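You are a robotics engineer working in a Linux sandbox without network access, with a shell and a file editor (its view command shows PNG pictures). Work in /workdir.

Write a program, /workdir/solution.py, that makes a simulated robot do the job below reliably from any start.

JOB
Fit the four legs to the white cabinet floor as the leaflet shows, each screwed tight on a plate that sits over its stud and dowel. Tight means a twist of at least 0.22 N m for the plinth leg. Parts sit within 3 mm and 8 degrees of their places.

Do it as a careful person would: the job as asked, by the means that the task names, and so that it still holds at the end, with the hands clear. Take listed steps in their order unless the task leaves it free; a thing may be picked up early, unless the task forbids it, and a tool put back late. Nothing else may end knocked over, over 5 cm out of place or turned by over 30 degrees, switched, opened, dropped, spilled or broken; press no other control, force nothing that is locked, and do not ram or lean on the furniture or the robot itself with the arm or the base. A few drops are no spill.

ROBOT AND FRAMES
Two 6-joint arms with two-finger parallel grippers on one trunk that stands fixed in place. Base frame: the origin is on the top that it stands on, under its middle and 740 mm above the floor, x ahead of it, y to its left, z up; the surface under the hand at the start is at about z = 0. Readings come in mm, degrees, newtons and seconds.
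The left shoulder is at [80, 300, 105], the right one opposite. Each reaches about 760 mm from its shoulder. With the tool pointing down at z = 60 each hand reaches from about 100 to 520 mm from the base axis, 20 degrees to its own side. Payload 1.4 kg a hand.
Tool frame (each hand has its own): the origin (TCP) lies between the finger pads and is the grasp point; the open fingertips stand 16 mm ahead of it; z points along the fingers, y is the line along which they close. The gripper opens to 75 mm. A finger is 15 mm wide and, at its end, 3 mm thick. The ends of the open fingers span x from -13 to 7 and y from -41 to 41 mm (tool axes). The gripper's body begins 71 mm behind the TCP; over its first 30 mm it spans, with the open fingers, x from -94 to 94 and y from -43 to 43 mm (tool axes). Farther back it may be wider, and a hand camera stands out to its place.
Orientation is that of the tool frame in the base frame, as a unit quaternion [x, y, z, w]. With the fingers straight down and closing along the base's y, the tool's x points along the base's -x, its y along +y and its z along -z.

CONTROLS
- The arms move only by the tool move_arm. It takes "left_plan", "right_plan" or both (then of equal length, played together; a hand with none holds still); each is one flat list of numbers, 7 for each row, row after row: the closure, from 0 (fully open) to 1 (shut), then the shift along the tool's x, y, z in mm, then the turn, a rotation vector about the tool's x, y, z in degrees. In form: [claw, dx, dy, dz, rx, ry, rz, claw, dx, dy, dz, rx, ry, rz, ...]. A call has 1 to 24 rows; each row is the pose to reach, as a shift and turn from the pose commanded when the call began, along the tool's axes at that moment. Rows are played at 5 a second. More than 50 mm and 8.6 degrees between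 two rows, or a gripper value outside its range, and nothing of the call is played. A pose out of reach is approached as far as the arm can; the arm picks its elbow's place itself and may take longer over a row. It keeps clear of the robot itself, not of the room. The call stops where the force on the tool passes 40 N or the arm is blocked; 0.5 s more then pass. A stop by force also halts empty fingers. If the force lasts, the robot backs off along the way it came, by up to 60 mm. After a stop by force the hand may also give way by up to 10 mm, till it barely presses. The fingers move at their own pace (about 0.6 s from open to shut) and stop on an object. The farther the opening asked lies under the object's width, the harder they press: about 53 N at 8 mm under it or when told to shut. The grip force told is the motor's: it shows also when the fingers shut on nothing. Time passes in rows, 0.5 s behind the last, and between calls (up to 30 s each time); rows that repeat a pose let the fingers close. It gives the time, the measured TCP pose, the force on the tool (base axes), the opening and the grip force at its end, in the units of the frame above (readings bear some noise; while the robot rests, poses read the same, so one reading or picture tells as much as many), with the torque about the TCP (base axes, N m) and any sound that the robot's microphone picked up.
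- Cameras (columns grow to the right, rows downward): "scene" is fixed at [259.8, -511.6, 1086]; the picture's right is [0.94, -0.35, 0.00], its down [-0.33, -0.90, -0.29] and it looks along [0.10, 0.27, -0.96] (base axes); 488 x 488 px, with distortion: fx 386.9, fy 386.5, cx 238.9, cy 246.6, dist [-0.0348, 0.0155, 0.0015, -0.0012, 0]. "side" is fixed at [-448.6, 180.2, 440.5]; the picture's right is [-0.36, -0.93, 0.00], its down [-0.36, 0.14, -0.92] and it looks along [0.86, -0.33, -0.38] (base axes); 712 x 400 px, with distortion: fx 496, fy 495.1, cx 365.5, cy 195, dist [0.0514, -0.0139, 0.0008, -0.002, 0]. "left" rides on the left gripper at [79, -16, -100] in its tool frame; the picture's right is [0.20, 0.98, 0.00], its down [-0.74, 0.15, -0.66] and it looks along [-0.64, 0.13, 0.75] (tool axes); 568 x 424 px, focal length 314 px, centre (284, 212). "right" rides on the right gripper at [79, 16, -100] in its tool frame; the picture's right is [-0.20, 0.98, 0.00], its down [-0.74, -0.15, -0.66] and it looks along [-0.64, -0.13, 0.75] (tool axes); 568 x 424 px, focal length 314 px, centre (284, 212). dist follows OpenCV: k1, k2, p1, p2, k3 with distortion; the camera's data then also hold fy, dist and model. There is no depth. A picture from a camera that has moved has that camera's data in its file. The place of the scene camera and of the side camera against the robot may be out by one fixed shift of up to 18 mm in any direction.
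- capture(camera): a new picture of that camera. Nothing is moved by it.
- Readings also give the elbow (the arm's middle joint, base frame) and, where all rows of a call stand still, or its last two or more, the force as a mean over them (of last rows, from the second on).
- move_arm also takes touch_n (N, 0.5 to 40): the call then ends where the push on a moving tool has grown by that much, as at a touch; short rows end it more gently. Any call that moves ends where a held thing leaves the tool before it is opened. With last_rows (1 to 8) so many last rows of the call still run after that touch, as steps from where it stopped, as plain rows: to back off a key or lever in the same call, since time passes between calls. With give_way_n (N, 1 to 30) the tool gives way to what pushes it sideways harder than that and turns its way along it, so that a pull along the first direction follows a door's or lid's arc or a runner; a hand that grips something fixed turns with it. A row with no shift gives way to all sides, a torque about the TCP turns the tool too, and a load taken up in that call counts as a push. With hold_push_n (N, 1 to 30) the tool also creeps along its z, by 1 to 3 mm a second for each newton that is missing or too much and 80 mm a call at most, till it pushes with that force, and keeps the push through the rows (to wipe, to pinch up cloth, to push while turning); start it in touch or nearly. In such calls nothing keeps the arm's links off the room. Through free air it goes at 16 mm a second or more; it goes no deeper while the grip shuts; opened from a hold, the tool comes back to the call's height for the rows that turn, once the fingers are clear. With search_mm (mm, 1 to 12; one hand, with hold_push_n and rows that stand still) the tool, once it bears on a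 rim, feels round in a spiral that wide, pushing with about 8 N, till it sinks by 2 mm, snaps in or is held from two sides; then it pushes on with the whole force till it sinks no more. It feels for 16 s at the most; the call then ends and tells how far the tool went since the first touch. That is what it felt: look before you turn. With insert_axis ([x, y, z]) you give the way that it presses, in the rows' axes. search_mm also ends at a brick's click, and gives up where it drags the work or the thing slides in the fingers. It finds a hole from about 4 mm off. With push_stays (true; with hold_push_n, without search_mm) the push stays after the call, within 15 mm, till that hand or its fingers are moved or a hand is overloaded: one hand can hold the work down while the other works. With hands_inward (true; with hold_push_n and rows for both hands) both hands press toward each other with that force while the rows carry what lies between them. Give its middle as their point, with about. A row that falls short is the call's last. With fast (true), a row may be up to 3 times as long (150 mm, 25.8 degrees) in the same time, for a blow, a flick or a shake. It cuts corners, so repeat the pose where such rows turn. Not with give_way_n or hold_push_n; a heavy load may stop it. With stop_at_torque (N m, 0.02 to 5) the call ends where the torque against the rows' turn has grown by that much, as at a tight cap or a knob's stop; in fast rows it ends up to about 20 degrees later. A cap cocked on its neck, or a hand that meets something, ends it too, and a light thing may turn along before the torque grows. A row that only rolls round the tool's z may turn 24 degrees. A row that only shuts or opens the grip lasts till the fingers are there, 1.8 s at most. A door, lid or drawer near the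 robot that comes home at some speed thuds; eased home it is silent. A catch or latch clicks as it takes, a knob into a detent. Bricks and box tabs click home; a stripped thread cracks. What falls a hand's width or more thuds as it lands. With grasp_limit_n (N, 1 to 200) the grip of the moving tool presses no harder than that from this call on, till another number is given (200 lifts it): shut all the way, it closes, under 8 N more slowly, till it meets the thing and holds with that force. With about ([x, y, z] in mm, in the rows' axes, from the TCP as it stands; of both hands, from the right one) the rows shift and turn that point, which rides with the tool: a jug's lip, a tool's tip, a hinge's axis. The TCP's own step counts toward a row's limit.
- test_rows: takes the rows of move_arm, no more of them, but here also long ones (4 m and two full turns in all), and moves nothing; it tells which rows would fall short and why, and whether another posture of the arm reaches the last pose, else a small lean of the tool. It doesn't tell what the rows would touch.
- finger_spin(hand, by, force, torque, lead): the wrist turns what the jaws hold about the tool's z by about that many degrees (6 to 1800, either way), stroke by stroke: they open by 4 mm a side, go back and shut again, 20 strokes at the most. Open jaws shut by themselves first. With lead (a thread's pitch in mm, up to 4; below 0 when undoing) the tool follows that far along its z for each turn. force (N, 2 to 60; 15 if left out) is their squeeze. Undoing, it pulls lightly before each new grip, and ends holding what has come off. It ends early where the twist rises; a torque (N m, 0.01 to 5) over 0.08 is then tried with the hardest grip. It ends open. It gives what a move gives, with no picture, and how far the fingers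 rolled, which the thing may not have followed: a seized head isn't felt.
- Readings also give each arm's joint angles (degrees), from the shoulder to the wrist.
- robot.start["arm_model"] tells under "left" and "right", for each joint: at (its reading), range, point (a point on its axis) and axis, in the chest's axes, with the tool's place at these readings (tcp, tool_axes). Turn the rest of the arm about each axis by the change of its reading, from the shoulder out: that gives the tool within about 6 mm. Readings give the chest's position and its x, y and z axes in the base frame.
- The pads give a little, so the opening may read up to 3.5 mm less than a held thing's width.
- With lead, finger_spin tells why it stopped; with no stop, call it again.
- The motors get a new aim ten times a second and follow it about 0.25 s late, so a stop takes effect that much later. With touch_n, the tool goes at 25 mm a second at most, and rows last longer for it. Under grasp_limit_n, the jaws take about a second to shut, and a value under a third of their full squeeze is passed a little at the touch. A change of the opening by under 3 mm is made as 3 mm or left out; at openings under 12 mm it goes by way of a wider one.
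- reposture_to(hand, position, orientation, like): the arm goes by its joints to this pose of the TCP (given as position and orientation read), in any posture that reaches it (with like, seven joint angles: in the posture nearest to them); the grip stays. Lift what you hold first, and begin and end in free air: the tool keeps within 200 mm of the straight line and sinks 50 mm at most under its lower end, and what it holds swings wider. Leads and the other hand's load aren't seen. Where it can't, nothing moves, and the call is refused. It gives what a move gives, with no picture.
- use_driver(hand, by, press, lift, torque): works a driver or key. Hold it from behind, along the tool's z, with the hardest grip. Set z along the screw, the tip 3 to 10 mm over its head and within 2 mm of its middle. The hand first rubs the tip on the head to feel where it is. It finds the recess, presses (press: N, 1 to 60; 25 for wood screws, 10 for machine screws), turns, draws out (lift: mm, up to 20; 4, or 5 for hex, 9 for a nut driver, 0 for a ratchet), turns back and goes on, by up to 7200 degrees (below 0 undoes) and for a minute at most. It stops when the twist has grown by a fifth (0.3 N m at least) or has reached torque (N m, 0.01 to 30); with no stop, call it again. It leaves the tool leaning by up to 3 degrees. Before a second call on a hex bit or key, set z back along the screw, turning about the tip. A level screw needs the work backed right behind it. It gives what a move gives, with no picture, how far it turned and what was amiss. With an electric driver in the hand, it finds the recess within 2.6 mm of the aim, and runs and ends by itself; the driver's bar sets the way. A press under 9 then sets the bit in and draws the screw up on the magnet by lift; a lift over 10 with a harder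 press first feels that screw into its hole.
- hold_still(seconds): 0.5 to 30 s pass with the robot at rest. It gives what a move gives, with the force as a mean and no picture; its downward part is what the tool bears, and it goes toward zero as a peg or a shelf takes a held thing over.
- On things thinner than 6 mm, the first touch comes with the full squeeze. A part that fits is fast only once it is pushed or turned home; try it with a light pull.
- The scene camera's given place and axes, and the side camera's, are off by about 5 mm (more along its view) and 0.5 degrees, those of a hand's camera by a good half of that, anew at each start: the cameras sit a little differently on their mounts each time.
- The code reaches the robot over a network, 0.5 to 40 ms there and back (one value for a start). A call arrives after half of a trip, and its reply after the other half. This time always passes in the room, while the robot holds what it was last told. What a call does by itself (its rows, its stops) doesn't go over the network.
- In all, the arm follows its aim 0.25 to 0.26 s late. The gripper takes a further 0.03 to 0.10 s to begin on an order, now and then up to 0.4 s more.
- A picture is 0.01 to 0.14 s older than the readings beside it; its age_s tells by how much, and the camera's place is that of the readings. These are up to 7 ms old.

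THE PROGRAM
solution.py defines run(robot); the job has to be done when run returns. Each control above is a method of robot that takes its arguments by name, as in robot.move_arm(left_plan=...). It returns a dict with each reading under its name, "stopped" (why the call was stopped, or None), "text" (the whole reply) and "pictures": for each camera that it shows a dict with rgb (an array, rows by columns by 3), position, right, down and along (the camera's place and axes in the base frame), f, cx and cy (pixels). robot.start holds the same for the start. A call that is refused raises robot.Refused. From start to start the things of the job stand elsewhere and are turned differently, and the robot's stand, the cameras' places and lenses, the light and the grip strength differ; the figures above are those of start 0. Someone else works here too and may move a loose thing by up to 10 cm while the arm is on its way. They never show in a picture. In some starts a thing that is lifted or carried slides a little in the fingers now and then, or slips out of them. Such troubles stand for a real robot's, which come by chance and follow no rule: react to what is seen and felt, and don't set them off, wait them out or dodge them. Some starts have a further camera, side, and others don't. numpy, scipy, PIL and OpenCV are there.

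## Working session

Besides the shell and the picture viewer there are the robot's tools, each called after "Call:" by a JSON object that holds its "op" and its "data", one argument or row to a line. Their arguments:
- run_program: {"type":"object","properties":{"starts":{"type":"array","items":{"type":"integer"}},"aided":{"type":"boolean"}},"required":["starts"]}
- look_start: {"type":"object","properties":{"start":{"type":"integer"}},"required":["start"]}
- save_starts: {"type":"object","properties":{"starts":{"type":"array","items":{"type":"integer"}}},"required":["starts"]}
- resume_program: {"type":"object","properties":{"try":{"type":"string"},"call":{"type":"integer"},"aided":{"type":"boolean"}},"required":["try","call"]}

Start 0 reads:
t: 0.0
left_position: [396.3, 297.4, 113.9]
left_orientation: [0.0, 1.0, -0.001, -0.014]
left_ft_force: [0.0, 0.1, -0.2]
left_torque: [-0.02, 0.01, -0.01]
left_opening: 75.1
left_grasp_force: 0.0
left_joint angles: [0.3, 25.8, 0.0, 75.7, 80.1, 89.9, 0.3]
left_elbow: [195.1, 298.8, 343.0]
right_position: [171.5, -536.6, 120.9]
right_orientation: [0.001, 1.0, -0.007, -0.003]
right_ft_force: [0.1, -0.2, 0.9]
right_torque: [-0.05, 0.01, 0.0]
right_opening: 75.1
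right_grasp_force: 0.0
right_joint angles: [-56.3, 2.0, 0.0, 103.6, 74.0, 90.6, -56.2]
right_elbow: [76.1, -324.3, 368.9]
chest position: [0.0, 0.0, 105.0]
chest axes: [[1.0, 0.0, 0.0], [0.0, 1.0, 0.0], [0.0, 0.0, 1.0]]
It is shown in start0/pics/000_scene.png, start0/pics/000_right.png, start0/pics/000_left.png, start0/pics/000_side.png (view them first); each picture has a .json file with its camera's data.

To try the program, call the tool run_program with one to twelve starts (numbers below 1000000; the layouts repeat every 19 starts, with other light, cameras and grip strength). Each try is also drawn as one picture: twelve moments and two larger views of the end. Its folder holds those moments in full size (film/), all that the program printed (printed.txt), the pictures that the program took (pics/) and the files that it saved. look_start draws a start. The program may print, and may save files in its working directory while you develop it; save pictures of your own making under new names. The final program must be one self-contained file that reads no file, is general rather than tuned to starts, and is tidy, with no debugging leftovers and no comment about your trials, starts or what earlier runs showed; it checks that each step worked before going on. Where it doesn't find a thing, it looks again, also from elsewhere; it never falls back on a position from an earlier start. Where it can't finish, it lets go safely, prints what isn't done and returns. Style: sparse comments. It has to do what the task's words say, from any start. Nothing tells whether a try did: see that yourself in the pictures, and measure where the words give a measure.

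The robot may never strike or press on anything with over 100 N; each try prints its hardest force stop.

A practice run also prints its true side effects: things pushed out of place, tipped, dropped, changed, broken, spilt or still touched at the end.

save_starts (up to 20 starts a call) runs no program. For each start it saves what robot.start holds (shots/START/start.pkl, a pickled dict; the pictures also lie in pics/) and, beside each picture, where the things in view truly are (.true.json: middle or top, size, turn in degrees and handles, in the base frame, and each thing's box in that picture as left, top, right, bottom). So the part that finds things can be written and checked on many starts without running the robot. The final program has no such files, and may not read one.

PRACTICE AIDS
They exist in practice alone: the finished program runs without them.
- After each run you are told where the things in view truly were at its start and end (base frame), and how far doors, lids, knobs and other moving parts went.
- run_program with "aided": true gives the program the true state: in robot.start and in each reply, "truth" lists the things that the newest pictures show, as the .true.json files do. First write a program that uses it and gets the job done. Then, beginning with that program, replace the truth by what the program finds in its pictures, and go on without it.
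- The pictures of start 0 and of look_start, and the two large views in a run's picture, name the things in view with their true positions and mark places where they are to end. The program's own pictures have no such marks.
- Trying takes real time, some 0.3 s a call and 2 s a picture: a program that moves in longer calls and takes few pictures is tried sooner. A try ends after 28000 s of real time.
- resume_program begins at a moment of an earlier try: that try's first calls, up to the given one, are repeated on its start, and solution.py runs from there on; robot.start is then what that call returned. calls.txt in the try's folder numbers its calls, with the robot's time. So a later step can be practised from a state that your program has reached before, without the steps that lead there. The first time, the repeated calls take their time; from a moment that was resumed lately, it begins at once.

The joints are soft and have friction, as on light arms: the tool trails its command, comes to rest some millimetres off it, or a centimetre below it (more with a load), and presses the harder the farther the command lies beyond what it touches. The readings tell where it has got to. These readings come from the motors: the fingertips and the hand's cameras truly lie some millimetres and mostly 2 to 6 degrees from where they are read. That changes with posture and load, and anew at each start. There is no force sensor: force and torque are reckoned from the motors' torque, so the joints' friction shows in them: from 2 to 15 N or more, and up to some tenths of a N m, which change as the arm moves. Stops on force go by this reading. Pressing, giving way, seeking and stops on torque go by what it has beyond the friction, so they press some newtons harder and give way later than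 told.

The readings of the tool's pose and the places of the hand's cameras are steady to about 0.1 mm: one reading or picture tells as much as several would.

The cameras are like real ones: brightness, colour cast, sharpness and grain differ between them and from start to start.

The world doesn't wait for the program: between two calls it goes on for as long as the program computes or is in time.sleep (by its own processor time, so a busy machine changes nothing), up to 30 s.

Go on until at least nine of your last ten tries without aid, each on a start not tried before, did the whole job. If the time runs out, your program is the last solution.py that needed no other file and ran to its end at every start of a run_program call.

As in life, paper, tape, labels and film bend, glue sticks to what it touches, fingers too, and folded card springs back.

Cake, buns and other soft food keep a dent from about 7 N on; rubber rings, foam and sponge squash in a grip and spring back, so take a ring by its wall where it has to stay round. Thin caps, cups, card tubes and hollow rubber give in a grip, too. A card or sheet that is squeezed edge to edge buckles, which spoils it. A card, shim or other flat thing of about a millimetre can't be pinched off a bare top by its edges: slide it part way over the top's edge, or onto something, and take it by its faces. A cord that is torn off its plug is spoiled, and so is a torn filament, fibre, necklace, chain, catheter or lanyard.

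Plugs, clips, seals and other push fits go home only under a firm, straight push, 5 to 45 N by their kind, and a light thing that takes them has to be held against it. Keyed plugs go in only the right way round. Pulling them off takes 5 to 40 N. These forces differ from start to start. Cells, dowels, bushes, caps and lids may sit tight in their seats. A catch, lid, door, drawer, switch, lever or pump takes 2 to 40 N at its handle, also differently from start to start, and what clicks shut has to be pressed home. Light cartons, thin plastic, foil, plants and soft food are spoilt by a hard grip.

```bash
cd /workdir; ls -laR . | head -50; cat start0/pics/*.json; nproc; free -g; python3 -V; pip list 2>/dev/null
```

```text
.:
total 16
drwxr-xr-x  4 agent agent 4096 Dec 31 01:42 .
drwxr-xr-x 22 root  root  4096 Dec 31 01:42 ..
drwxr-xr-x  2 agent agent 4096 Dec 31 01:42 pics
drwxr-xr-x  3 agent agent 4096 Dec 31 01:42 start0

./pics:
total 8
drwxr-xr-x 2 agent agent 4096 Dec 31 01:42 .
drwxr-xr-x 4 agent agent 4096 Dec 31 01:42 ..

./start0:
total 12
drwxr-xr-x 3 agent agent 4096 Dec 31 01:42 .
drwxr-xr-x 4 agent agent 4096 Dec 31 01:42 ..
drwxr-xr-x 2 agent agent 4096 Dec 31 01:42 pics

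./start0/pics:
total 1372
drwxr-xr-x 2 agent agent   4096 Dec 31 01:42 .
drwxr-xr-x 3 agent agent   4096 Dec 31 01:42 ..
-rw-r--r-- 1 agent agent    193 Jan  1  1970 000_left.json
-rw-r--r-- 1 agent agent 314833 Jan  1  1970 000_left.png
-rw-r--r-- 1 agent agent    196 Jan  1  1970 000_right.json
-rw-r--r-- 1 agent agent 368319 Jan  1  1970 000_right.png
-rw-r--r-- 1 agent agent    275 Jan  1  1970 000_scene.json
-rw-r--r-- 1 agent agent 323564 Jan  1  1970 000_scene.png
-rw-r--r-- 1 agent agent    273 Jan  1  1970 000_side.json
-rw-r--r-- 1 agent agent 372128 Jan  1  1970 000_side.png
{"position": [319.6, 281.0, 217.0], "right": [-0.203, 0.9792, 0.0031], "down": [0.7563, 0.1548, 0.6356], "along": [0.6219, 0.1314, -0.772], "f": 313.8, "cx": 284.0, "cy": 212.0, "age_s": 0.094}{"position": [93.4, -518.8, 221.0], "right": [0.2045, 0.9788, -0.014], "down": [0.7412, -0.1455, 0.6554], "along": [0.6395, -0.1444, -0.7551], "f": 313.8, "cx": 284.0, "cy": 212.0, "age_s": 0.082}{"position": [259.8, -511.6, 1086.0], "right": [0.9381, -0.3463, 0.0], "down": [-0.3319, -0.899, -0.2856], "along": [0.0989, 0.2679, -0.9584], "f": 386.9, "cx": 238.9, "cy": 246.6, "fy": 386.5, "dist": [-0.0348, 0.0155, 0.0015, -0.0012, 0], "model": "radial", "age_s": 0.064}{"position": [-448.6, 180.2, 440.5], "right": [-0.3589, -0.9334, 0.0], "down": [-0.3557, 0.1367, -0.9246], "along": [0.863, -0.3318, -0.381], "f": 496.0, "cx": 365.5, "cy": 195.0, "fy": 495.1, "dist": [0.0514, -0.0139, 0.0008, -0.002, 0], "model": "radial", "age_s": 0.085}2
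               total        used        free      shared  buff/cache   available
Mem:               3           0           3           0           0           3
Swap:              0           0           0
Python 3.13.15
```

View /workdir/start0/pics/000_scene.png

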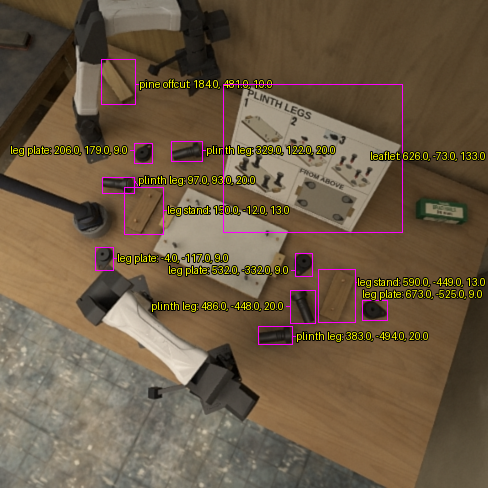

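View /workdir/start0/pics/000_right.png

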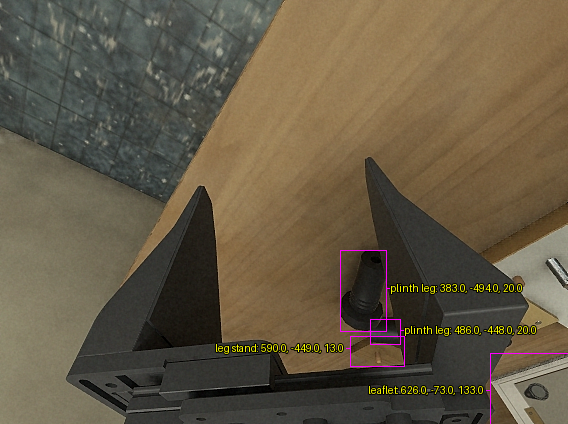

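View /workdir/start0/pics/000_left.png

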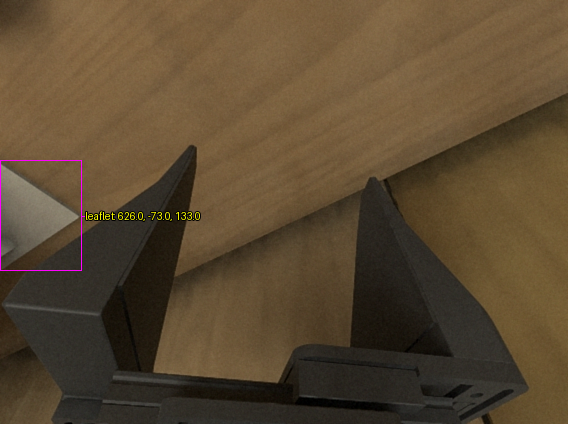

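View /workdir/start0/pics/000_side.png

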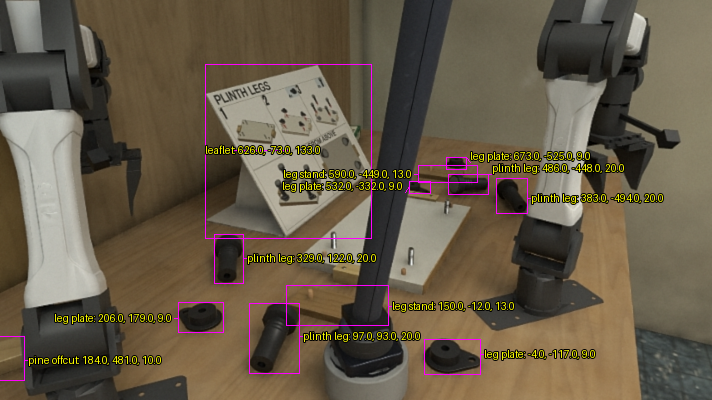

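Call:
{"op": "save_starts", "data": {
  "starts": [0,1,2,3,4,5,6,7,8,9,10,11,12,13,14,15,16,17,18]
}}

```text
shots/0: start.pkl, pics/000_scene.true.json, pics/000_right.true.json, pics/000_left.true.json, pics/000_side.true.json
shots/1: start.pkl, pics/000_scene.true.json, pics/000_right.true.json, pics/000_left.true.json, pics/000_side.true.json
shots/2: start.pkl, pics/000_scene.true.json, pics/000_right.true.json, pics/000_left.true.json, pics/000_side.true.json
shots/3: start.pkl, pics/000_scene.true.json, pics/000_right.true.json, pics/000_left.true.json, pics/000_side.true.json
shots/4: start.pkl, pics/000_scene.true.json, pics/000_right.true.json, pics/000_left.true.json, pics/000_side.true.json
shots/5: start.pkl, pics/000_scene.true.json, pics/000_right.true.json, pics/000_left.true.json, pics/000_side.true.json
shots/6: start.pkl, pics/000_scene.true.json, pics/000_right.true.json, pics/000_left.true.json, pics/000_side.true.json
shots/7: start.pkl, pics/000_scene.true.json, pics/000_right.true.json, pics/000_left.true.json, pics/000_side.true.json
shots/8: start.pkl, pics/000_scene.true.json, pics/000_right.true.json, pics/000_left.true.json, pics/000_side.true.json
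shots/9: start.pkl, pics/000_scene.true.json, pics/000_right.true.json, pics/000_left.true.json, pics/000_side.true.json
shots/10: start.pkl, pics/000_scene.true.json, pics/000_right.true.json, pics/000_left.true.json, pics/000_side.true.json
shots/11: start.pkl, pics/000_scene.true.json, pics/000_right.true.json, pics/000_left.true.json, pics/000_side.true.json
shots/12: start.pkl, pics/000_scene.true.json, pics/000_right.true.json, pics/000_left.true.json, pics/000_side.true.json
shots/13: start.pkl, pics/000_scene.true.json, pics/000_right.true.json, pics/000_left.true.json, pics/000_side.true.json
shots/14: start.pkl, pics/000_scene.true.json, pics/000_right.true.json, pics/000_left.true.json, pics/000_side.true.json
shots/15: start.pkl, pics/000_scene.true.json, pics/000_right.true.json, pics/000_left.true.json, pics/000_side.true.json
shots/16: start.pkl, pics/000_scene.true.json, pics/000_right.true.json, pics/000_left.true.json, pics/000_side.true.json
shots/17: start.pkl, pics/000_scene.true.json, pics/000_right.true.json, pics/000_left.true.json, pics/000_side.true.json
shots/18: start.pkl, pics/000_scene.true.json, pics/000_right.true.json, pics/000_left.true.json, pics/000_side.true.json
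```

```bash
cd /workdir; ls -R shots | head -40; python3 -c "import numpy, scipy, cv2, PIL; print(numpy.__version__, scipy.__version__, cv2.__version__, PIL.__version__)"; python3 -c "import matplotlib; print(matplotlib.__version__)"; python3 -c "import mujoco"; python3 -c "import torch"; python3 -c "import sklearn"; which gcc g++ cc
```

```text
shots:
0
1
10
11
12
13
14
15
16
17
18
2
3
4
5
6
7
8
9

shots/0:
pics
start.pkl

shots/0/pics:
000_left.json
000_left.png
000_left.true.json
000_right.json
000_right.png
000_right.true.json
000_scene.json
000_scene.png
000_scene.true.json
000_side.json
000_side.png
000_side.true.json

shots/1:
2.3.5 1.16.1 4.12.0 12.3.0Traceback (most recent call last):
  File "<string>", line 1, in <module>
    import matplotlib; print(matplotlib.__version__)
    ^^^^^^^^^^^^^^^^^
ModuleNotFoundError: No module named 'matplotlib'
Traceback (most recent call last):
  File "<string>", line 1, in <module>
    import torch
ModuleNotFoundError: No module named 'torch'
Traceback (most recent call last):
  File "<string>", line 1, in <module>
    import sklearn
ModuleNotFoundError: No module named 'sklearn'
which: no gcc in (/usr/local/sbin:/usr/local/bin:/usr/sbin:/usr/bin:/sbin:/bin)
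which: no g++ in (/usr/local/sbin:/usr/local/bin:/usr/sbin:/usr/bin:/sbin:/bin)
which: no cc in (/usr/local/sbin:/usr/local/bin:/usr/sbin:/usr/bin:/sbin:/bin)
```

```bash
cd /workdir; python3 -c "
import json,pickle
for t in json.load(open('shots/0/pics/000_scene.true.json')) if isinstance(json.load(open('shots/0/pics/000_scene.true.json')),list) else [json.load(open('shots/0/pics/000_scene.true.json'))]: print(t)
s=pickle.load(open('shots/0/start.pkl','rb'))
for k,v in s.items():
    if k=='pictures':
        for c,p in v.items(): print(c,{a:(b if a!='rgb' else b.shape) for a,b in p.items()})
    else: print(k,repr(v))
"
```

```text
{'time_s': 0.0, 'things': [{'name': 'leg plate', 'centre': [206.0, 179.0, 9.0], 'size': [71.0, 52.0, 18.0], 'yaw': 41.0, 'tilt': 0, 'foot_top_z': [0.0, 18.0], 'box': [134, 143, 152, 163]}, {'name': 'leg plate', 'centre': [-4.0, -117.0, 9.0], 'size': [71.0, 52.0, 18.0], 'yaw': -120.0, 'tilt': 0, 'foot_top_z': [0.0, 18.0], 'box': [95, 247, 113, 270]}, {'name': 'leg plate', 'centre': [673.0, -525.0, 9.0], 'size': [71.0, 52.0, 18.0], 'yaw': -35.0, 'tilt': 0, 'foot_top_z': [0.0, 18.0], 'box': [362, 300, 387, 320]}, {'name': 'leg plate', 'centre': [532.0, -332.0, 9.0], 'size': [71.0, 52.0, 18.0], 'yaw': -137.0, 'tilt': 0, 'foot_top_z': [0.0, 18.0], 'box': [295, 253, 312, 276]}, {'name': 'plinth leg', 'centre': [97.0, 93.0, 20.0], 'size': [48.0, 48.0, 85.0], 'yaw': 78.0, 'tilt': 82, 'foot_top_z': [-17.0, 57.0], 'box': [102, 177, 134, 193]}, {'name': 'plinth leg', 'centre': [329.0, 122.0, 20.0], 'size': [48.0, 48.0, 85.0], 'yaw': -103.0, 'tilt': 82, 'foot_top_z': [-17.0, 57.0], 'box': [171, 141, 202, 161]}, {'name': 'plinth leg', 'centre': [486.0, -448.0, 20.0], 'size': [48.0, 48.0, 85.0], 'yaw': -160.0, 'tilt': 82, 'foot_top_z': [-17.0, 57.0], 'box':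 [290, 290, 315, 323]}, {'name': 'plinth leg', 'centre': [383.0, -494.0, 20.0], 'size': [48.0, 48.0, 85.0], 'yaw': -122.0, 'tilt': 82, 'foot_top_z': [-17.0, 57.0], 'box': [258, 326, 292, 344]}, {'name': 'pine offcut', 'centre': [184.0, 481.0, 10.0], 'size': [200.0, 45.0, 20.0], 'yaw': -76.0, 'tilt': 0, 'foot_top_z': [0.0, 20.0], 'box': [101, 59, 135, 104]}, {'name': 'leg stand', 'centre': [150.0, -12.0, 13.0], 'size': [56.0, 140.0, 26.0], 'yaw': -44.0, 'tilt': 0, 'foot_top_z': [0.0, 26.0], 'box': [124, 187, 163, 234]}, {'name': 'leaflet', 'centre': [626.0, -73.0, 133.0], 'size': [420.0, 193.0, 265.0], 'yaw': -45.0, 'tilt': 0, 'foot_top_z': [0.0, 265.0], 'box': [223, 84, 402, 232]}, {'name': 'leg stand', 'centre': [590.0, -449.0, 13.0], 'size': [56.0, 140.0, 26.0], 'yaw': -45.0, 'tilt': 0, 'foot_top_z': [0.0, 26.0], 'box': [318, 269, 355, 322]}]}
stopped None
text 't: 0.0\nleft_position: [396.3, 297.4, 113.9]\nleft_orientation: [0.0, 1.0, -0.001, -0.014]\nleft_ft_force: [0.0, 0.1, -0.2]\nleft_torque: [-0.02, 0.01, -0.01]\nleft_opening: 75.1\nleft_grasp_force: 0.0\nleft_joint angles: [0.3, 25.8, 0.0, 75.7, 80.1, 89.9, 0.3]\nleft_elbow: [195.1, 298.8, 343.0]\nright_position: [171.5, -536.6, 120.9]\nright_orientation: [0.001, 1.0, -0.007, -0.003]\nright_ft_force: [0.1, -0.2, 0.9]\nright_torque: [-0.05, 0.01, 0.0]\nright_opening: 75.1\nright_grasp_force: 0.0\nright_joint angles: [-56.3, 2.0, 0.0, 103.6, 74.0, 90.6, -56.2]\nright_elbow: [76.1, -324.3, 368.9]\nchest position: [0.0, 0.0, 105.0]\nchest axes: [[1.0, 0.0, 0.0], [0.0, 1.0, 0.0], [0.0, 0.0, 1.0]]'
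t 0.0
left_position [396.3, 297.4, 113.9]
left_orientation [0.0, 1.0, -0.001, -0.014]
left_ft_force [0.0, 0.1, -0.2]
left_torque [-0.02, 0.01, -0.01]
left_opening 75.1
left_grasp_force 0.0
left_joint angles [0.3, 25.8, 0.0, 75.7, 80.1, 89.9, 0.3]
left_elbow [195.1, 298.8, 343.0]
right_position [171.5, -536.6, 120.9]
right_orientation [0.001, 1.0, -0.007, -0.003]
right_ft_force [0.1, -0.2, 0.9]
right_torque [-0.05, 0.01, 0.0]
right_opening 75.1
right_grasp_force 0.0
right_joint angles [-56.3, 2.0, 0.0, 103.6, 74.0, 90.6, -56.2]
right_elbow [76.1, -324.3, 368.9]
chest position [0.0, 0.0, 105.0]
chest axes [[1.0, 0.0, 0.0], [0.0, 1.0, 0.0], [0.0, 0.0, 1.0]]
scene {'position': array([ 259.8, -511.6, 1086. ]), 'right': array([ 0.9381, -0.3463,  0.    ]), 'down': array([-0.3319, -0.899 , -0.2856]), 'along': array([ 0.0989,  0.2679, -0.9584]), 'f': 386.9, 'cx': 238.9, 'cy': 246.6, 'fy': 386.5, 'dist': array([-0.0348,  0.0155,  0.0015, -0.0012,  0.    ]), 'model': 'radial', 'age_s': 0.064, 'rgb': (488, 488, 3)}
right {'position': array([  93.4, -518.8,  221. ]), 'right': array([ 0.2045,  0.9788, -0.014 ]), 'down': array([ 0.7412, -0.1455,  0.6554]), 'along': array([ 0.6395, -0.1444, -0.7551]), 'f': 313.8, 'cx': 284.0, 'cy': 212.0, 'age_s': 0.082, 'rgb': (424, 568, 3)}
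left {'position': array([319.6, 281. , 217. ]), 'right': array([-0.203 ,  0.9792,  0.0031]), 'down': array([0.7563, 0.1548, 0.6356]), 'along': array([ 0.6219,  0.1314, -0.772 ]), 'f': 313.8, 'cx': 284.0, 'cy': 212.0, 'age_s': 0.094, 'rgb': (424, 568, 3)}
side {'position': array([-448.6,  180.2,  440.5]), 'right': array([-0.3589, -0.9334,  0.    ]), 'down': array([-0.3557,  0.1367, -0.9246]), 'along': array([ 0.863 , -0.3318, -0.381 ]), 'f': 496.0, 'cx': 365.5, 'cy': 195.0, 'fy': 495.1, 'dist': array([ 0.0514, -0.0139,  0.0008, -0.002 ,  0.    ]), 'model': 'radial', 'age_s': 0.085, 'rgb': (400, 712, 3)}
arm_model {'left': {'at': [0.33, 25.78, 0.0, 75.68, 80.14, 89.86, 0.33], 'range': [[-148.0, 173.0], [-88.0, 118.0], [0.0, 0.0], [2.0, 175.0], [-88.0, 88.0], [2.0, 178.0], [-118.0, 118.0]], 'point': [[60.0, 300.0, -40.9], [80.0, 299.9, 0.0], [80.0, 299.9, 0.0], [194.8, 299.2, 237.8], [446.8, 297.7, 247.9], [484.3, 297.5, 172.8], [443.8, 297.7, 138.7]], 'axis': [[0.0, 0.0, -1.0], [0.0058, 1.0, 0.0], [0.0, 0.0, 0.0], [0.0058, 1.0, 0.0], [0.0058, 1.0, 0.0], [0.9996, -0.0058, -0.0279], [0.0279, 0.0023, 0.9996]], 'slides': [False, False, False, False, False, False, False], 'tcp': [396.2, 297.4, 8.9], 'tool_axes': [[-0.9996, 0.0, 0.0279], [0.0, 1.0, -0.0023], [-0.0279, -0.0023, -0.9996]]}, 'right': {'at': [-56.32, 1.96, 0.0, 103.6, 73.96, 90.64, -56.23], 'range': [[-148.0, 173.0], [-88.0, 118.0], [0.0, 0.0], [2.0, 175.0], [-88.0, 88.0], [2.0, 178.0], [-118.0, 118.0]], 'point': [[60.0, -300.0, -40.9], [71.1, -316.6, 0.0], [71.1, -316.6, 0.0], [76.1, -324.2, 263.9], [215.9, -534.0, 255.9], [238.2, -567.3, 182.3], [216.1, -534.9, 146.6]], 'axis': [[0.0, 0.0, 1.0], [0.8322, 0.5545, 0.0], [0.0, 0.0, 0.0], [0.8322, 0.5545, 0.0], [0.8322, 0.5545, 0.0], [-0.5545, 0.8321, -0.0083], [-0.0047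, -0.0131, -0.9999]], 'slides': [False, False, False, False, False, False, False], 'tcp': [171.5, -536.6, 15.9], 'tool_axes': [[-1.0, 0.0017, 0.0047], [0.0016, 0.9999, -0.0131], [-0.0047, -0.0131, -0.9999]]}}
```

```bash
cd /workdir; mkdir -p v; python3 -c "
import cv2,numpy as np
im=cv2.imread('shots/0/pics/000_scene.png')
cv2.imwrite('v/a.png',cv2.resize(im[70:370,80:420],None,fx=4,fy=4,interpolation=cv2.INTER_CUBIC))
im=cv2.imread('shots/0/pics/000_side.png')
cv2.imwrite('v/b.png',cv2.resize(im[50:400,150:560],None,fx=3.5,fy=3.5,interpolation=cv2.INTER_CUBIC))
"
```

```text
(no output)
```

View /workdir/v/a.png

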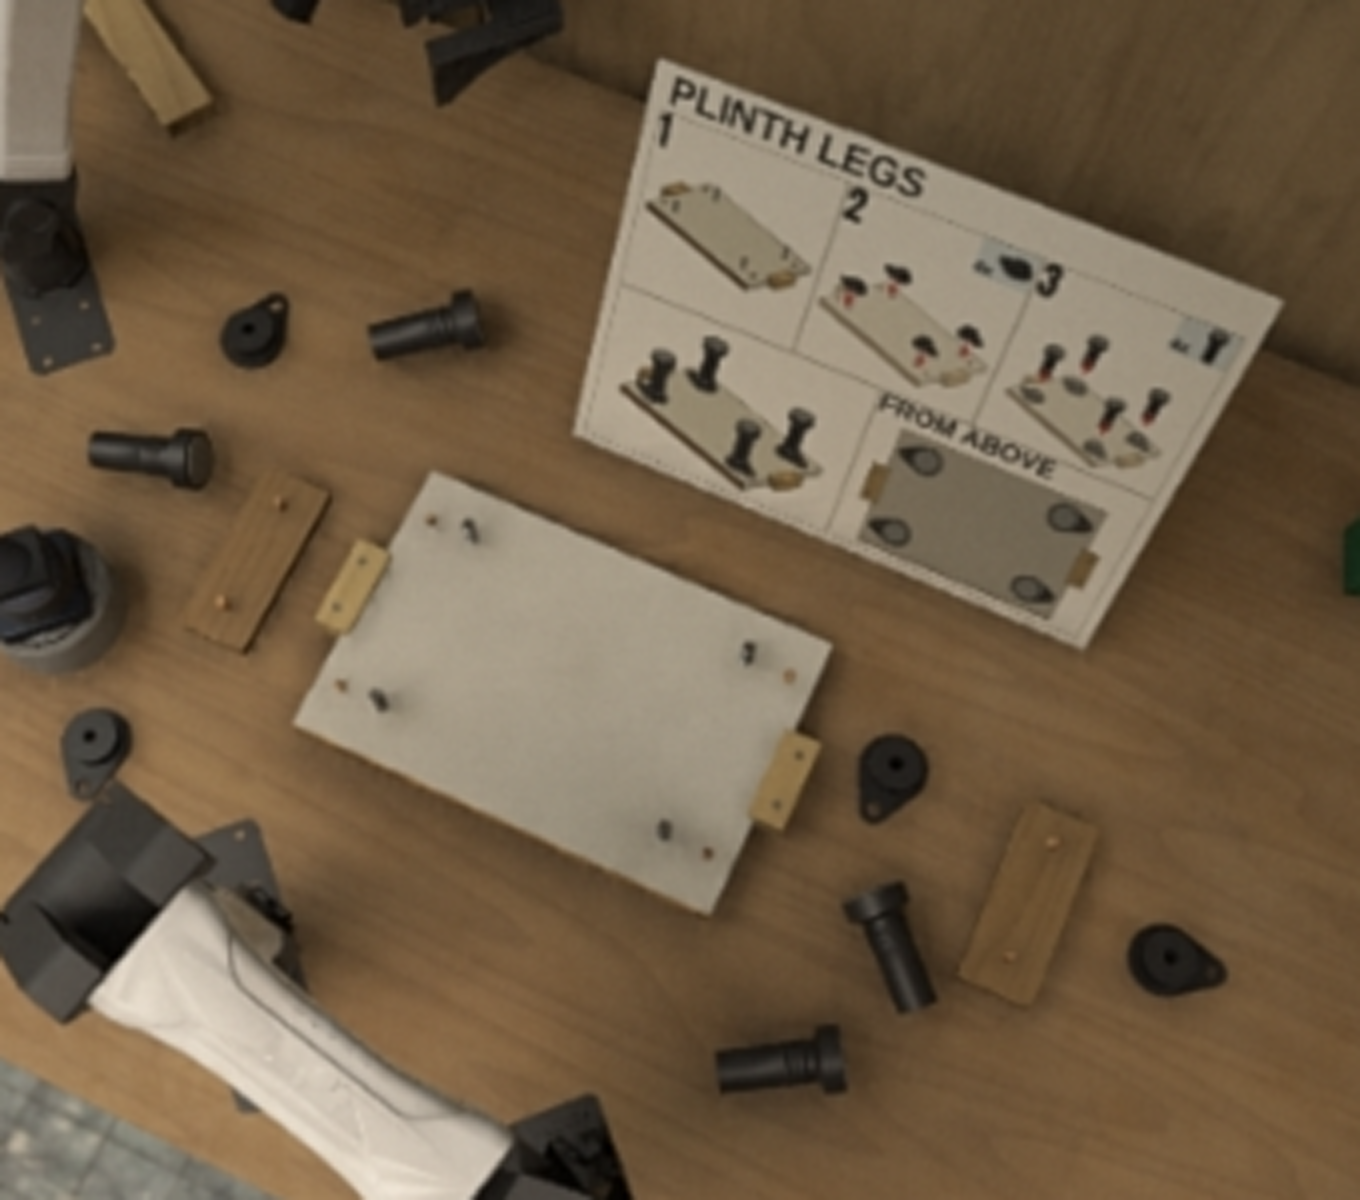

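View /workdir/v/b.png

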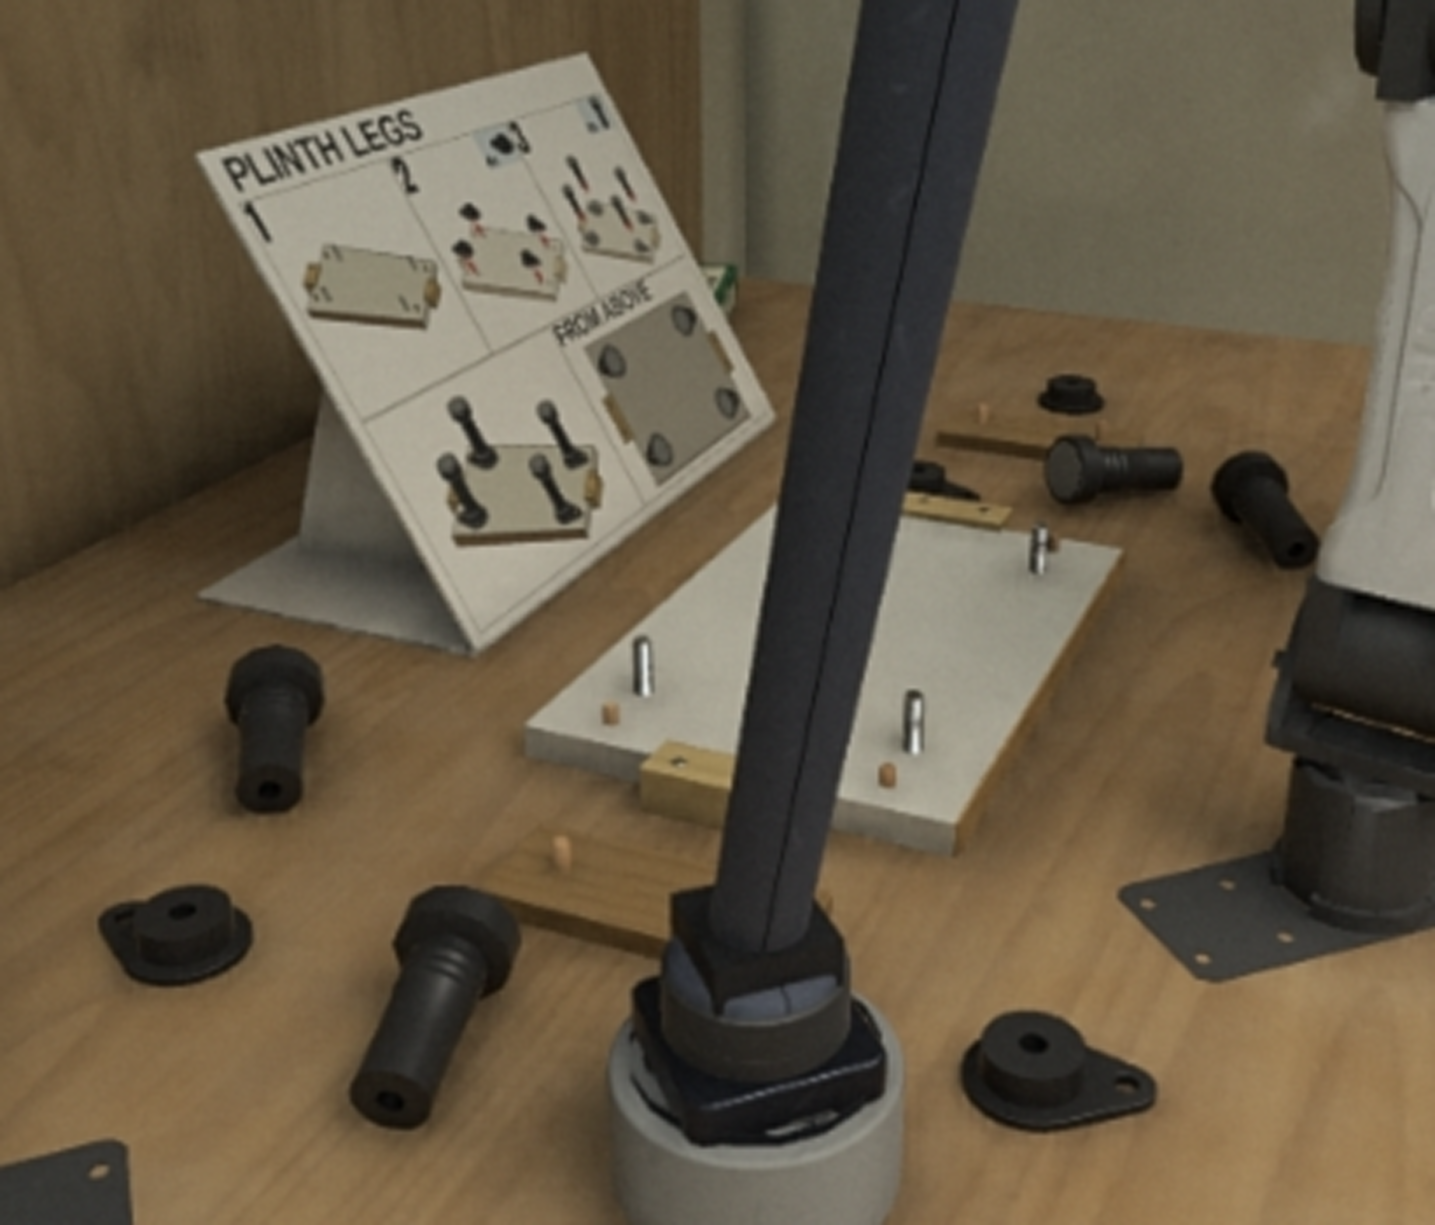

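```bash
cd /workdir; python3 -c "
import cv2,numpy as np
ims=[cv2.imread(f'shots/{i}/pics/000_scene.png') for i in range(19)]
for i,im in enumerate(ims):
    print(i,im.shape); cv2.putText(im,str(i),(5,25),0,1,(0,255,255),2)
ims=[cv2.resize(i,(488,488)) for i in ims]+[np.zeros((488,488,3),np.uint8)]*5
for k in range(2):
    cv2.imwrite(f'v/m{k}.png',np.vstack([np.hstack(ims[k*12+r*4:k*12+r*4+4]) for r in range(3 if k==0 else 2)]))
import json,pickle
for i in range(19):
    s=pickle.load(open(f'shots/{i}/start.pkl','rb'))
    print('==',i,s['left_position'],s['right_position'],list(s['pictures']),s['pictures']['scene']['position'],s['pictures']['scene']['f'], s['pictures']['left']['rgb'].shape, s['pictures']['left']['f'])
    seen={}
    for c in s['pictures']:
        for t in json.load(open(f'shots/{i}/pics/000_{c}.true.json'))['things']:
            seen[(t['name'],tuple(t['centre']))]=t
    print('   ',' | '.join(f\"{k[0]} {[int(x) for x in k[1]]} y{t['yaw']:.0f} t{t['tilt']}\" for k,t in sorted(seen.items())))
    print('   ',set((k[0],tuple(t['size'])) for k,t in seen.items() if 'leg' in k[0]))
"
```

```text
0 (488, 488, 3)
1 (488, 488, 3)
2 (488, 488, 3)
3 (488, 488, 3)
4 (488, 488, 3)
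5 (488, 488, 3)
6 (488, 488, 3)
7 (488, 488, 3)
8 (488, 488, 3)
9 (488, 488, 3)
10 (488, 488, 3)
11 (488, 488, 3)
12 (488, 488, 3)
13 (488, 488, 3)
14 (488, 488, 3)
15 (488, 488, 3)
16 (488, 488, 3)
17 (488, 488, 3)
18 (488, 488, 3)
== 0 [396.3, 297.4, 113.9] [171.5, -536.6, 120.9] ['scene', 'right', 'left', 'side'] [ 259.8 -511.6 1086. ] 386.9 (424, 568, 3) 313.8
    leaflet [626, -73, 133] y-45 t0 | leg plate [-4, -117, 9] y-120 t0 | leg plate [206, 179, 9] y41 t0 | leg plate [532, -332, 9] y-137 t0 | leg plate [673, -525, 9] y-35 t0 | leg stand [150, -12, 13] y-44 t0 | leg stand [590, -449, 13] y-45 t0 | pine offcut [184, 481, 10] y-76 t0 | plinth leg [97, 93, 20] y78 t82 | plinth leg [329, 122, 20] y-103 t82 | plinth leg [383, -494, 20] y-122 t82 | plinth leg [486, -448, 20] y-160 t82
    {('leg stand', (56.0, 140.0, 26.0)), ('plinth leg', (48.0, 48.0, 85.0)), ('leg plate', (71.0, 52.0, 18.0))}
== 1 [398.0, 296.8, 117.1] [397.5, -297.4, 121.2] ['scene', 'right', 'left', 'side'] [ -29.5  121.8 1156.3] 463.1 (424, 568, 3) 313.8
    brad box [670, -480, 18] y-73 t0 | leaflet [557, 116, 133] y-84 t0 | leg plate [76, -96, 9] y90 t0 | leg plate [113, 146, 9] y-141 t0 | leg plate [163, 552, 9] y-148 t0 | leg plate [453, -330, 9] y28 t0 | leg stand [244, -198, 13] y-67 t0 | leg stand [328, 415, 13] y-67 t0 | plinth leg [144, -134, 20] y28 t82 | plinth leg [227, 272, 20] y58 t82 | plinth leg [364, 535, 20] y98 t82 | plinth leg [391, -235, 20] y-123 t82
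    {('leg stand', (56.0, 140.0, 26.0)), ('plinth leg', (48.0, 48.0, 85.0)), ('leg plate', (71.0, 52.0, 18.0))}
== 2 [397.5, 296.9, 113.6] [398.0, -297.1, 120.6] ['scene', 'right', 'left', 'side'] [ 414.8   65.2 1134.8] 434.6 (424, 568, 3) 313.8
    brad box [670, -480, 18] y-73 t0 | leaflet [595, 172, 133] y-91 t0 | leg plate [95, 124, 9] y70 t0 | leg plate [279, -188, 9] y82 t0 | leg plate [447, 97, 9] y81 t0 | leg plate [449, -139, 9] y109 t0 | leg stand [300, -285, 13] y-90 t0 | leg stand [300, 445, 13] y-90 t0 | plinth leg [191, 533, 20] y120 t82 | plinth leg [195, 293, 20] y-131 t82 | plinth leg [270, -371, 20] y-142 t82 | plinth leg [398, -243, 20] y91 t82
    {('leg stand', (56.0, 140.0, 26.0)), ('plinth leg', (48.0, 48.0, 85.0)), ('leg plate', (71.0, 52.0, 18.0))}
== 3 [397.4, 296.9, 128.1] [396.9, -296.9, 121.3] ['scene', 'right', 'left', 'side'] [ -27.2  156.4 1176.3] 341.9 (424, 568, 3) 313.8
    brad box [670, -230, 18] y-73 t0 | leaflet [573, 420, 133] y-88 t0 | leg plate [33, 128, 9] y-159 t0 | leg plate [134, 520, 9] y117 t0 | leg plate [309, 563, 9] y88 t0 | leg plate [363, 67, 9] y32 t0 | leg stand [300, 695, 13] y-90 t0 | leg stand [367, -56, 13] y-70 t0 | plinth leg [124, 210, 20] y153 t82 | plinth leg [149, 698, 20] y-180 t82 | plinth leg [311, 769, 20] y-86 t82 | plinth leg [464, -9, 20] y-23 t82
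    {('leg stand', (56.0, 140.0, 26.0)), ('plinth leg', (48.0, 48.0, 85.0)), ('leg plate', (71.0, 52.0, 18.0))}
== 4 [398.0, 297.1, 110.9] [396.5, -297.1, 120.7] ['scene', 'right', 'left', 'side'] [-130.4   71.6 1212.9] 350.5 (424, 568, 3) 313.8
    brad box [670, -530, 18] y-73 t0 | leaflet [642, -9, 133] y-79 t0 | leg plate [33, 162, 9] y-146 t0 | leg plate [181, -239, 9] y11 t0 | leg plate [213, -462, 9] y112 t0 | leg plate [501, 267, 9] y-162 t0 | leg stand [279, 389, 13] y-91 t0 | leg stand [367, -369, 13] y-109 t0 | pine offcut [670, 610, 10] y-121 t0 | plinth leg [208, 455, 20] y113 t82 | plinth leg [303, 509, 21] y122 t83 | plinth leg [338, -198, 20] y-101 t82 | plinth leg [524, -507, 20] y-85 t82
    {('leg stand', (56.0, 140.0, 26.0)), ('plinth leg', (48.0, 48.0, 85.0)), ('leg plate', (71.0, 52.0, 18.0))}
== 5 [397.8, 297.1, 123.6] [397.7, -297.3, 123.6] ['scene', 'right', 'left', 'side'] [ -79.6 -159.6 1060.4] 500.1 (424, 568, 3) 313.8
    brad box [670, -530, 18] y-73 t0 | leaflet [633, 127, 133] y-83 t0 | leg plate [140, 39, 9] y-114 t0 | leg plate [231, -248, 9] y-103 t0 | leg plate [429, -238, 9] y70 t0 | leg plate [446, 205, 9] y-139 t0 | leg stand [300, -335, 13] y-90 t0 | leg stand [300, 395, 13] y-90 t0 | pine offcut [670, 610, 10] y-121 t0 | plinth leg [80, -50, 20] y5 t82 | plinth leg [144, 355, 21] y80 t83 | plinth leg [359, -450, 20] y-128 t82 | plinth leg [431, 341, 20] y138 t82
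    {('leg stand', (56.0, 140.0, 26.0)), ('plinth leg', (48.0, 48.0, 85.0)), ('leg plate', (71.0, 52.0, 18.0))}
== 6 [395.8, 296.8, 113.4] [397.5, -297.0, 120.7] ['scene', 'right', 'left', 'side'] [  24.2  108.2 1125.4] 466.4 (424, 568, 3) 313.8
    brad box [620, -480, 18] y-73 t0 | leaflet [574, -19, 133] y-89 t0 | leg plate [180, -153, 9] y121 t0 | leg plate [322, -179, 9] y140 t0 | leg plate [408, 248, 9] y-111 t0 | leg plate [432, 426, 9] y-47 t0 | leg stand [157, 431, 13] y-67 t0 | leg stand [199, -282, 13] y-89 t0 | pine offcut [620, 660, 10] y-121 t0 | plinth leg [112, -122, 21] y74 t83 | plinth leg [153, 496, 20] y158 t82 | plinth leg [181, 398, 27] y-31 t73 | plinth leg [301, -288, 20] y-37 t82
    {('leg stand', (56.0, 140.0, 26.0)), ('plinth leg', (48.0, 48.0, 85.0)), ('leg plate', (71.0, 52.0, 18.0))}
== 7 [396.4, 297.2, 112.9] [397.7, -297.2, 119.5] ['scene', 'right', 'left', 'side'] [ -56.3 -187.9 1115.6] 413.0 (424, 568, 3) 313.8
    brad box [670, -530, 18] y-73 t0 | leaflet [613, 36, 133] y-95 t0 | leg plate [222, 278, 9] y146 t0 | leg plate [255, -234, 9] y159 t0 | leg plate [333, 505, 9] y-27 t0 | leg plate [540, -304, 9] y56 t0 | leg stand [219, -368, 13] y-97 t0 | leg stand [324, 393, 13] y-90 t0 | pine offcut [670, 610, 10] y-121 t0 | plinth leg [115, -450, 20] y-118 t83 | plinth leg [204, -452, 20] y-91 t82 | plinth leg [384, 257, 20] y-148 t82 | plinth leg [412, 360, 20] y152 t82
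    {('leg stand', (56.0, 140.0, 26.0)), ('plinth leg', (48.0, 48.0, 85.0)), ('leg plate', (71.0, 52.0, 18.0))}
== 8 [395.2, 296.9, 113.5] [398.3, -297.1, 119.8] ['scene', 'right', 'left', 'side'] [-232.2  254.3 1148. ] 334.9 (424, 568, 3) 313.8
    brad box [670, -230, 18] y-73 t0 | leaflet [585, 322, 133] y-93 t0 | leg plate [69, 507, 9] y47 t0 | leg plate [237, 72, 9] y68 t0 | leg plate [376, 92, 9] y67 t0 | leg plate [457, 629, 9] y126 t0 | leg stand [363, -30, 13] y-89 t0 | plinth leg [198, 796, 20] y-177 t82 | plinth leg [211, -162, 20] y-46 t82 | plinth leg [367, 560, 20] y16 t82 | plinth leg [493, -64, 20] y-33 t82
    {('leg stand', (56.0, 140.0, 26.0)), ('plinth leg', (48.0, 48.0, 85.0)), ('leg plate', (71.0, 52.0, 18.0))}
== 9 [397.4, 296.5, 114.0] [396.8, -296.8, 121.5] ['scene', 'right', 'left', 'side'] [ 449.2   78.5 1425.9] 560.5 (424, 568, 3) 313.8
    brad box [670, -530, 18] y-73 t0 | leaflet [551, -6, 133] y-100 t0 | leg plate [127, -110, 9] y24 t0 | leg plate [157, 206, 9] y47 t0 | leg plate [250, -234, 9] y-176 t0 | leg plate [286, 444, 9] y125 t0 | leg stand [372, 338, 13] y-97 t0 | leg stand [379, -372, 13] y-68 t0 | pine offcut [670, 610, 10] y-121 t0 | plinth leg [260, 310, 20] y-105 t82 | plinth leg [332, -320, 20] y-20 t82 | plinth leg [533, -248, 20] y-135 t82 | plinth leg [555, 265, 20] y149 t82
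    {('leg stand', (56.0, 140.0, 26.0)), ('plinth leg', (48.0, 48.0, 85.0)), ('leg plate', (71.0, 52.0, 18.0))}
== 10 [399.3, 296.7, 118.9] [398.0, -296.3, 103.1] ['scene', 'right', 'left', 'side'] [ -92.   547.8 1500.8] 551.5 (424, 568, 3) 313.8
    brad box [670, -230, 18] y-73 t0 | leaflet [617, 348, 133] y-94 t0 | leg plate [138, -8, 9] y167 t0 | leg plate [355, 84, 9] y-36 t0 | leg plate [414, 675, 9] y-169 t0 | leg plate [444, 408, 9] y131 t0 | leg stand [237, 679, 13] y-73 t0 | leg stand [300, -35, 13] y-90 t0 | plinth leg [125, 178, 20] y-118 t82 | plinth leg [129, 628, 20] y-158 t82 | plinth leg [279, -128, 20] y-116 t82 | plinth leg [336, 772, 20] y79 t83
    {('leg stand', (56.0, 140.0, 26.0)), ('plinth leg', (48.0, 48.0, 85.0)), ('leg plate', (71.0, 52.0, 18.0))}
== 11 [398.1, 297.3, 119.8] [397.0, -297.0, 123.8] ['scene', 'right', 'left', 'side'] [  25.2  334.2 1199.8] 329.8 (424, 568, 3) 313.8
    brad box [670, -230, 18] y-73 t0 | leaflet [598, 309, 133] y-91 t0 | leg plate [262, 797, 9] y0 t0 | leg plate [310, 72, 9] y178 t0 | leg plate [313, 586, 9] y34 t0 | leg plate [396, -178, 9] y-45 t0 | leg stand [300, 695, 13] y-90 t0 | leg stand [342, -18, 13] y-101 t0 | plinth leg [127, 87, 20] y177 t82 | plinth leg [160, 525, 20] y-123 t82 | plinth leg [187, 626, 20] y-73 t82 | plinth leg [455, 12, 20] y-79 t82
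    {('leg stand', (56.0, 140.0, 26.0)), ('plinth leg', (48.0, 48.0, 85.0)), ('leg plate', (71.0, 52.0, 18.0))}
== 12 [394.8, 297.3, 113.6] [398.0, -297.2, 120.3] ['scene', 'right', 'left', 'side'] [ -80.9  494.7 1129.4] 437.1 (424, 568, 3) 313.8
    brad box [670, -230, 18] y-73 t0 | leaflet [639, 266, 133] y-98 t0 | leg plate [223, 732, 9] y-162 t0 | leg plate [241, -135, 9] y45 t0 | leg plate [326, 97, 9] y85 t0 | leg plate [425, 553, 9] y-143 t0 | leg stand [300, -35, 13] y-90 t0 | leg stand [404, 689, 13] y-70 t0 | plinth leg [110, 617, 20] y-162 t82 | plinth leg [146, 163, 20] y-168 t82 | plinth leg [171, -99, 20] y-145 t82 | plinth leg [235, 623, 20] y35 t82
    {('leg stand', (56.0, 140.0, 26.0)), ('plinth leg', (48.0, 48.0, 85.0)), ('leg plate', (71.0, 52.0, 18.0))}
== 13 [398.5, 297.5, 117.0] [158.6, -541.7, 124.2] ['scene', 'right', 'left', 'side'] [ 238.2 -331.3 1136.3] 430.0 (424, 568, 3) 313.8
    leaflet [550, 17, 133] y-48 t0 | leg plate [219, -74, 9] y-167 t0 | leg plate [319, -26, 9] y-51 t0 | leg plate [348, -476, 9] y-5 t0 | leg plate [634, -379, 9] y56 t0 | leg stand [145, -4, 13] y-45 t0 | pine offcut [255, 410, 10] y-76 t0 | plinth leg [72, 87, 20] y-104 t82 | plinth leg [86, -156, 20] y139 t82 | plinth leg [511, -448, 21] y-51 t83 | plinth leg [701, -398, 20] y-84 t82
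    {('leg stand', (56.0, 140.0, 26.0)), ('plinth leg', (48.0, 48.0, 85.0)), ('leg plate', (71.0, 52.0, 18.0))}
== 14 [396.4, 296.9, 127.7] [396.9, -296.5, 96.3] ['scene', 'right', 'left', 'side'] [ -61.2 -403.2 1175.2] 377.4 (424, 568, 3) 313.8
    leaflet [575, -247, 133] y-88 t0 | leg plate [185, -97, 9] y19 t0 | leg plate [432, -729, 9] y-2 t0 | leg plate [446, -541, 9] y7 t0 | leg plate [456, 50, 9] y-8 t0 | leg stand [250, -685, 13] y-90 t0 | leg stand [321, -21, 13] y-114 t0 | pine offcut [620, 260, 10] y-121 t0 | plinth leg [88, 39, 20] y113 t82 | plinth leg [116, -773, 20] y-112 t82 | plinth leg [221, -552, 20] y-91 t82 | plinth leg [402, -102, 20] y22 t83
    {('leg stand', (56.0, 140.0, 26.0)), ('plinth leg', (48.0, 48.0, 85.0)), ('leg plate', (71.0, 52.0, 18.0))}
== 15 [396.3, 296.7, 113.8] [187.4, -628.0, 120.0] ['scene', 'right', 'left', 'side'] [ 257.4 -329.6 1176.2] 315.2 (424, 568, 3) 313.8
    leaflet [570, -6, 133] y-41 t0 | leg plate [159, -140, 9] y174 t0 | leg plate [256, 70, 9] y-85 t0 | leg plate [344, -430, 9] y-38 t0 | leg plate [715, -301, 9] y-141 t0 | leg stand [146, -4, 13] y-46 t0 | pine offcut [255, 410, 10] y-76 t0 | plinth leg [124, 75, 20] y39 t82 | plinth leg [349, 3, 20] y72 t82 | plinth leg [627, -641, 20] y-111 t82 | plinth leg [764, -494, 20] y53 t82
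    {('leg stand', (56.0, 140.0, 26.0)), ('plinth leg', (48.0, 48.0, 85.0)), ('leg plate', (71.0, 52.0, 18.0))}
== 16 [396.5, 297.1, 113.4] [397.5, -296.8, 121.2] ['scene', 'right', 'left', 'side'] [ 617.3  519.3 1507.7] 480.7 (424, 568, 3) 313.8
    brad box [670, -230, 18] y-73 t0 | leaflet [602, 413, 133] y-102 t0 | leg plate [112, 79, 9] y-127 t0 | leg plate [146, 532, 9] y81 t0 | leg plate [365, 584, 9] y-74 t0 | leg plate [455, 118, 9] y4 t0 | leg stand [244, -49, 13] y-70 t0 | plinth leg [147, -137, 20] y139 t82 | plinth leg [167, 698, 20] y135 t82 | plinth leg [266, -66, 28] y-2 t96 | plinth leg [376, 806, 20] y73 t82
    {('leg stand', (56.0, 140.0, 26.0)), ('plinth leg', (48.0, 48.0, 85.0)), ('leg plate', (71.0, 52.0, 18.0))}
== 17 [395.1, 297.2, 114.8] [397.6, -297.4, 121.1] ['scene', 'right', 'left', 'side'] [ -68.  -273.7 1089.8] 410.4 (424, 568, 3) 313.8
    brad box [670, -530, 18] y-73 t0 | leaflet [603, 147, 133] y-83 t0 | leg plate [72, 111, 9] y106 t0 | leg plate [230, 254, 9] y-14 t0 | leg plate [257, -222, 9] y-115 t0 | leg plate [476, -130, 9] y-108 t0 | leg stand [220, 424, 13] y-77 t0 | leg stand [293, -373, 13] y-102 t0 | pine offcut [670, 610, 10] y-121 t0 | plinth leg [129, -503, 20] y-104 t82 | plinth leg [174, -144, 20] y-126 t82 | plinth leg [198, 382, 26] y149 t94 | plinth leg [314, 369, 20] y-87 t82
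    {('leg stand', (56.0, 140.0, 26.0)), ('plinth leg', (48.0, 48.0, 85.0)), ('leg plate', (71.0, 52.0, 18.0))}
== 18 [397.0, 297.0, 113.8] [198.0, -623.8, 120.1] ['scene', 'right', 'left', 'side'] [ 286.3 -481.6 1185.9] 461.3 (424, 568, 3) 313.8
    leaflet [601, 50, 133] y-46 t0 | leg plate [281, 163, 9] y31 t0 | leg plate [345, 35, 9] y133 t0 | leg plate [492, -432, 9] y-142 t0 | leg plate [674, -291, 9] y156 t0 | leg stand [145, 67, 13] y-45 t0 | leg stand [604, -510, 13] y-73 t0 | pine offcut [255, 481, 10] y-76 t0 | plinth leg [159, -204, 20] y-21 t82 | plinth leg [251, 0, 20] y114 t82 | plinth leg [482, -540, 20] y144 t82 | plinth leg [743, -546, 20] y-66 t82
    {('leg stand', (56.0, 140.0, 26.0)), ('plinth leg', (48.0, 48.0, 85.0)), ('leg plate', (71.0, 52.0, 18.0))}
```

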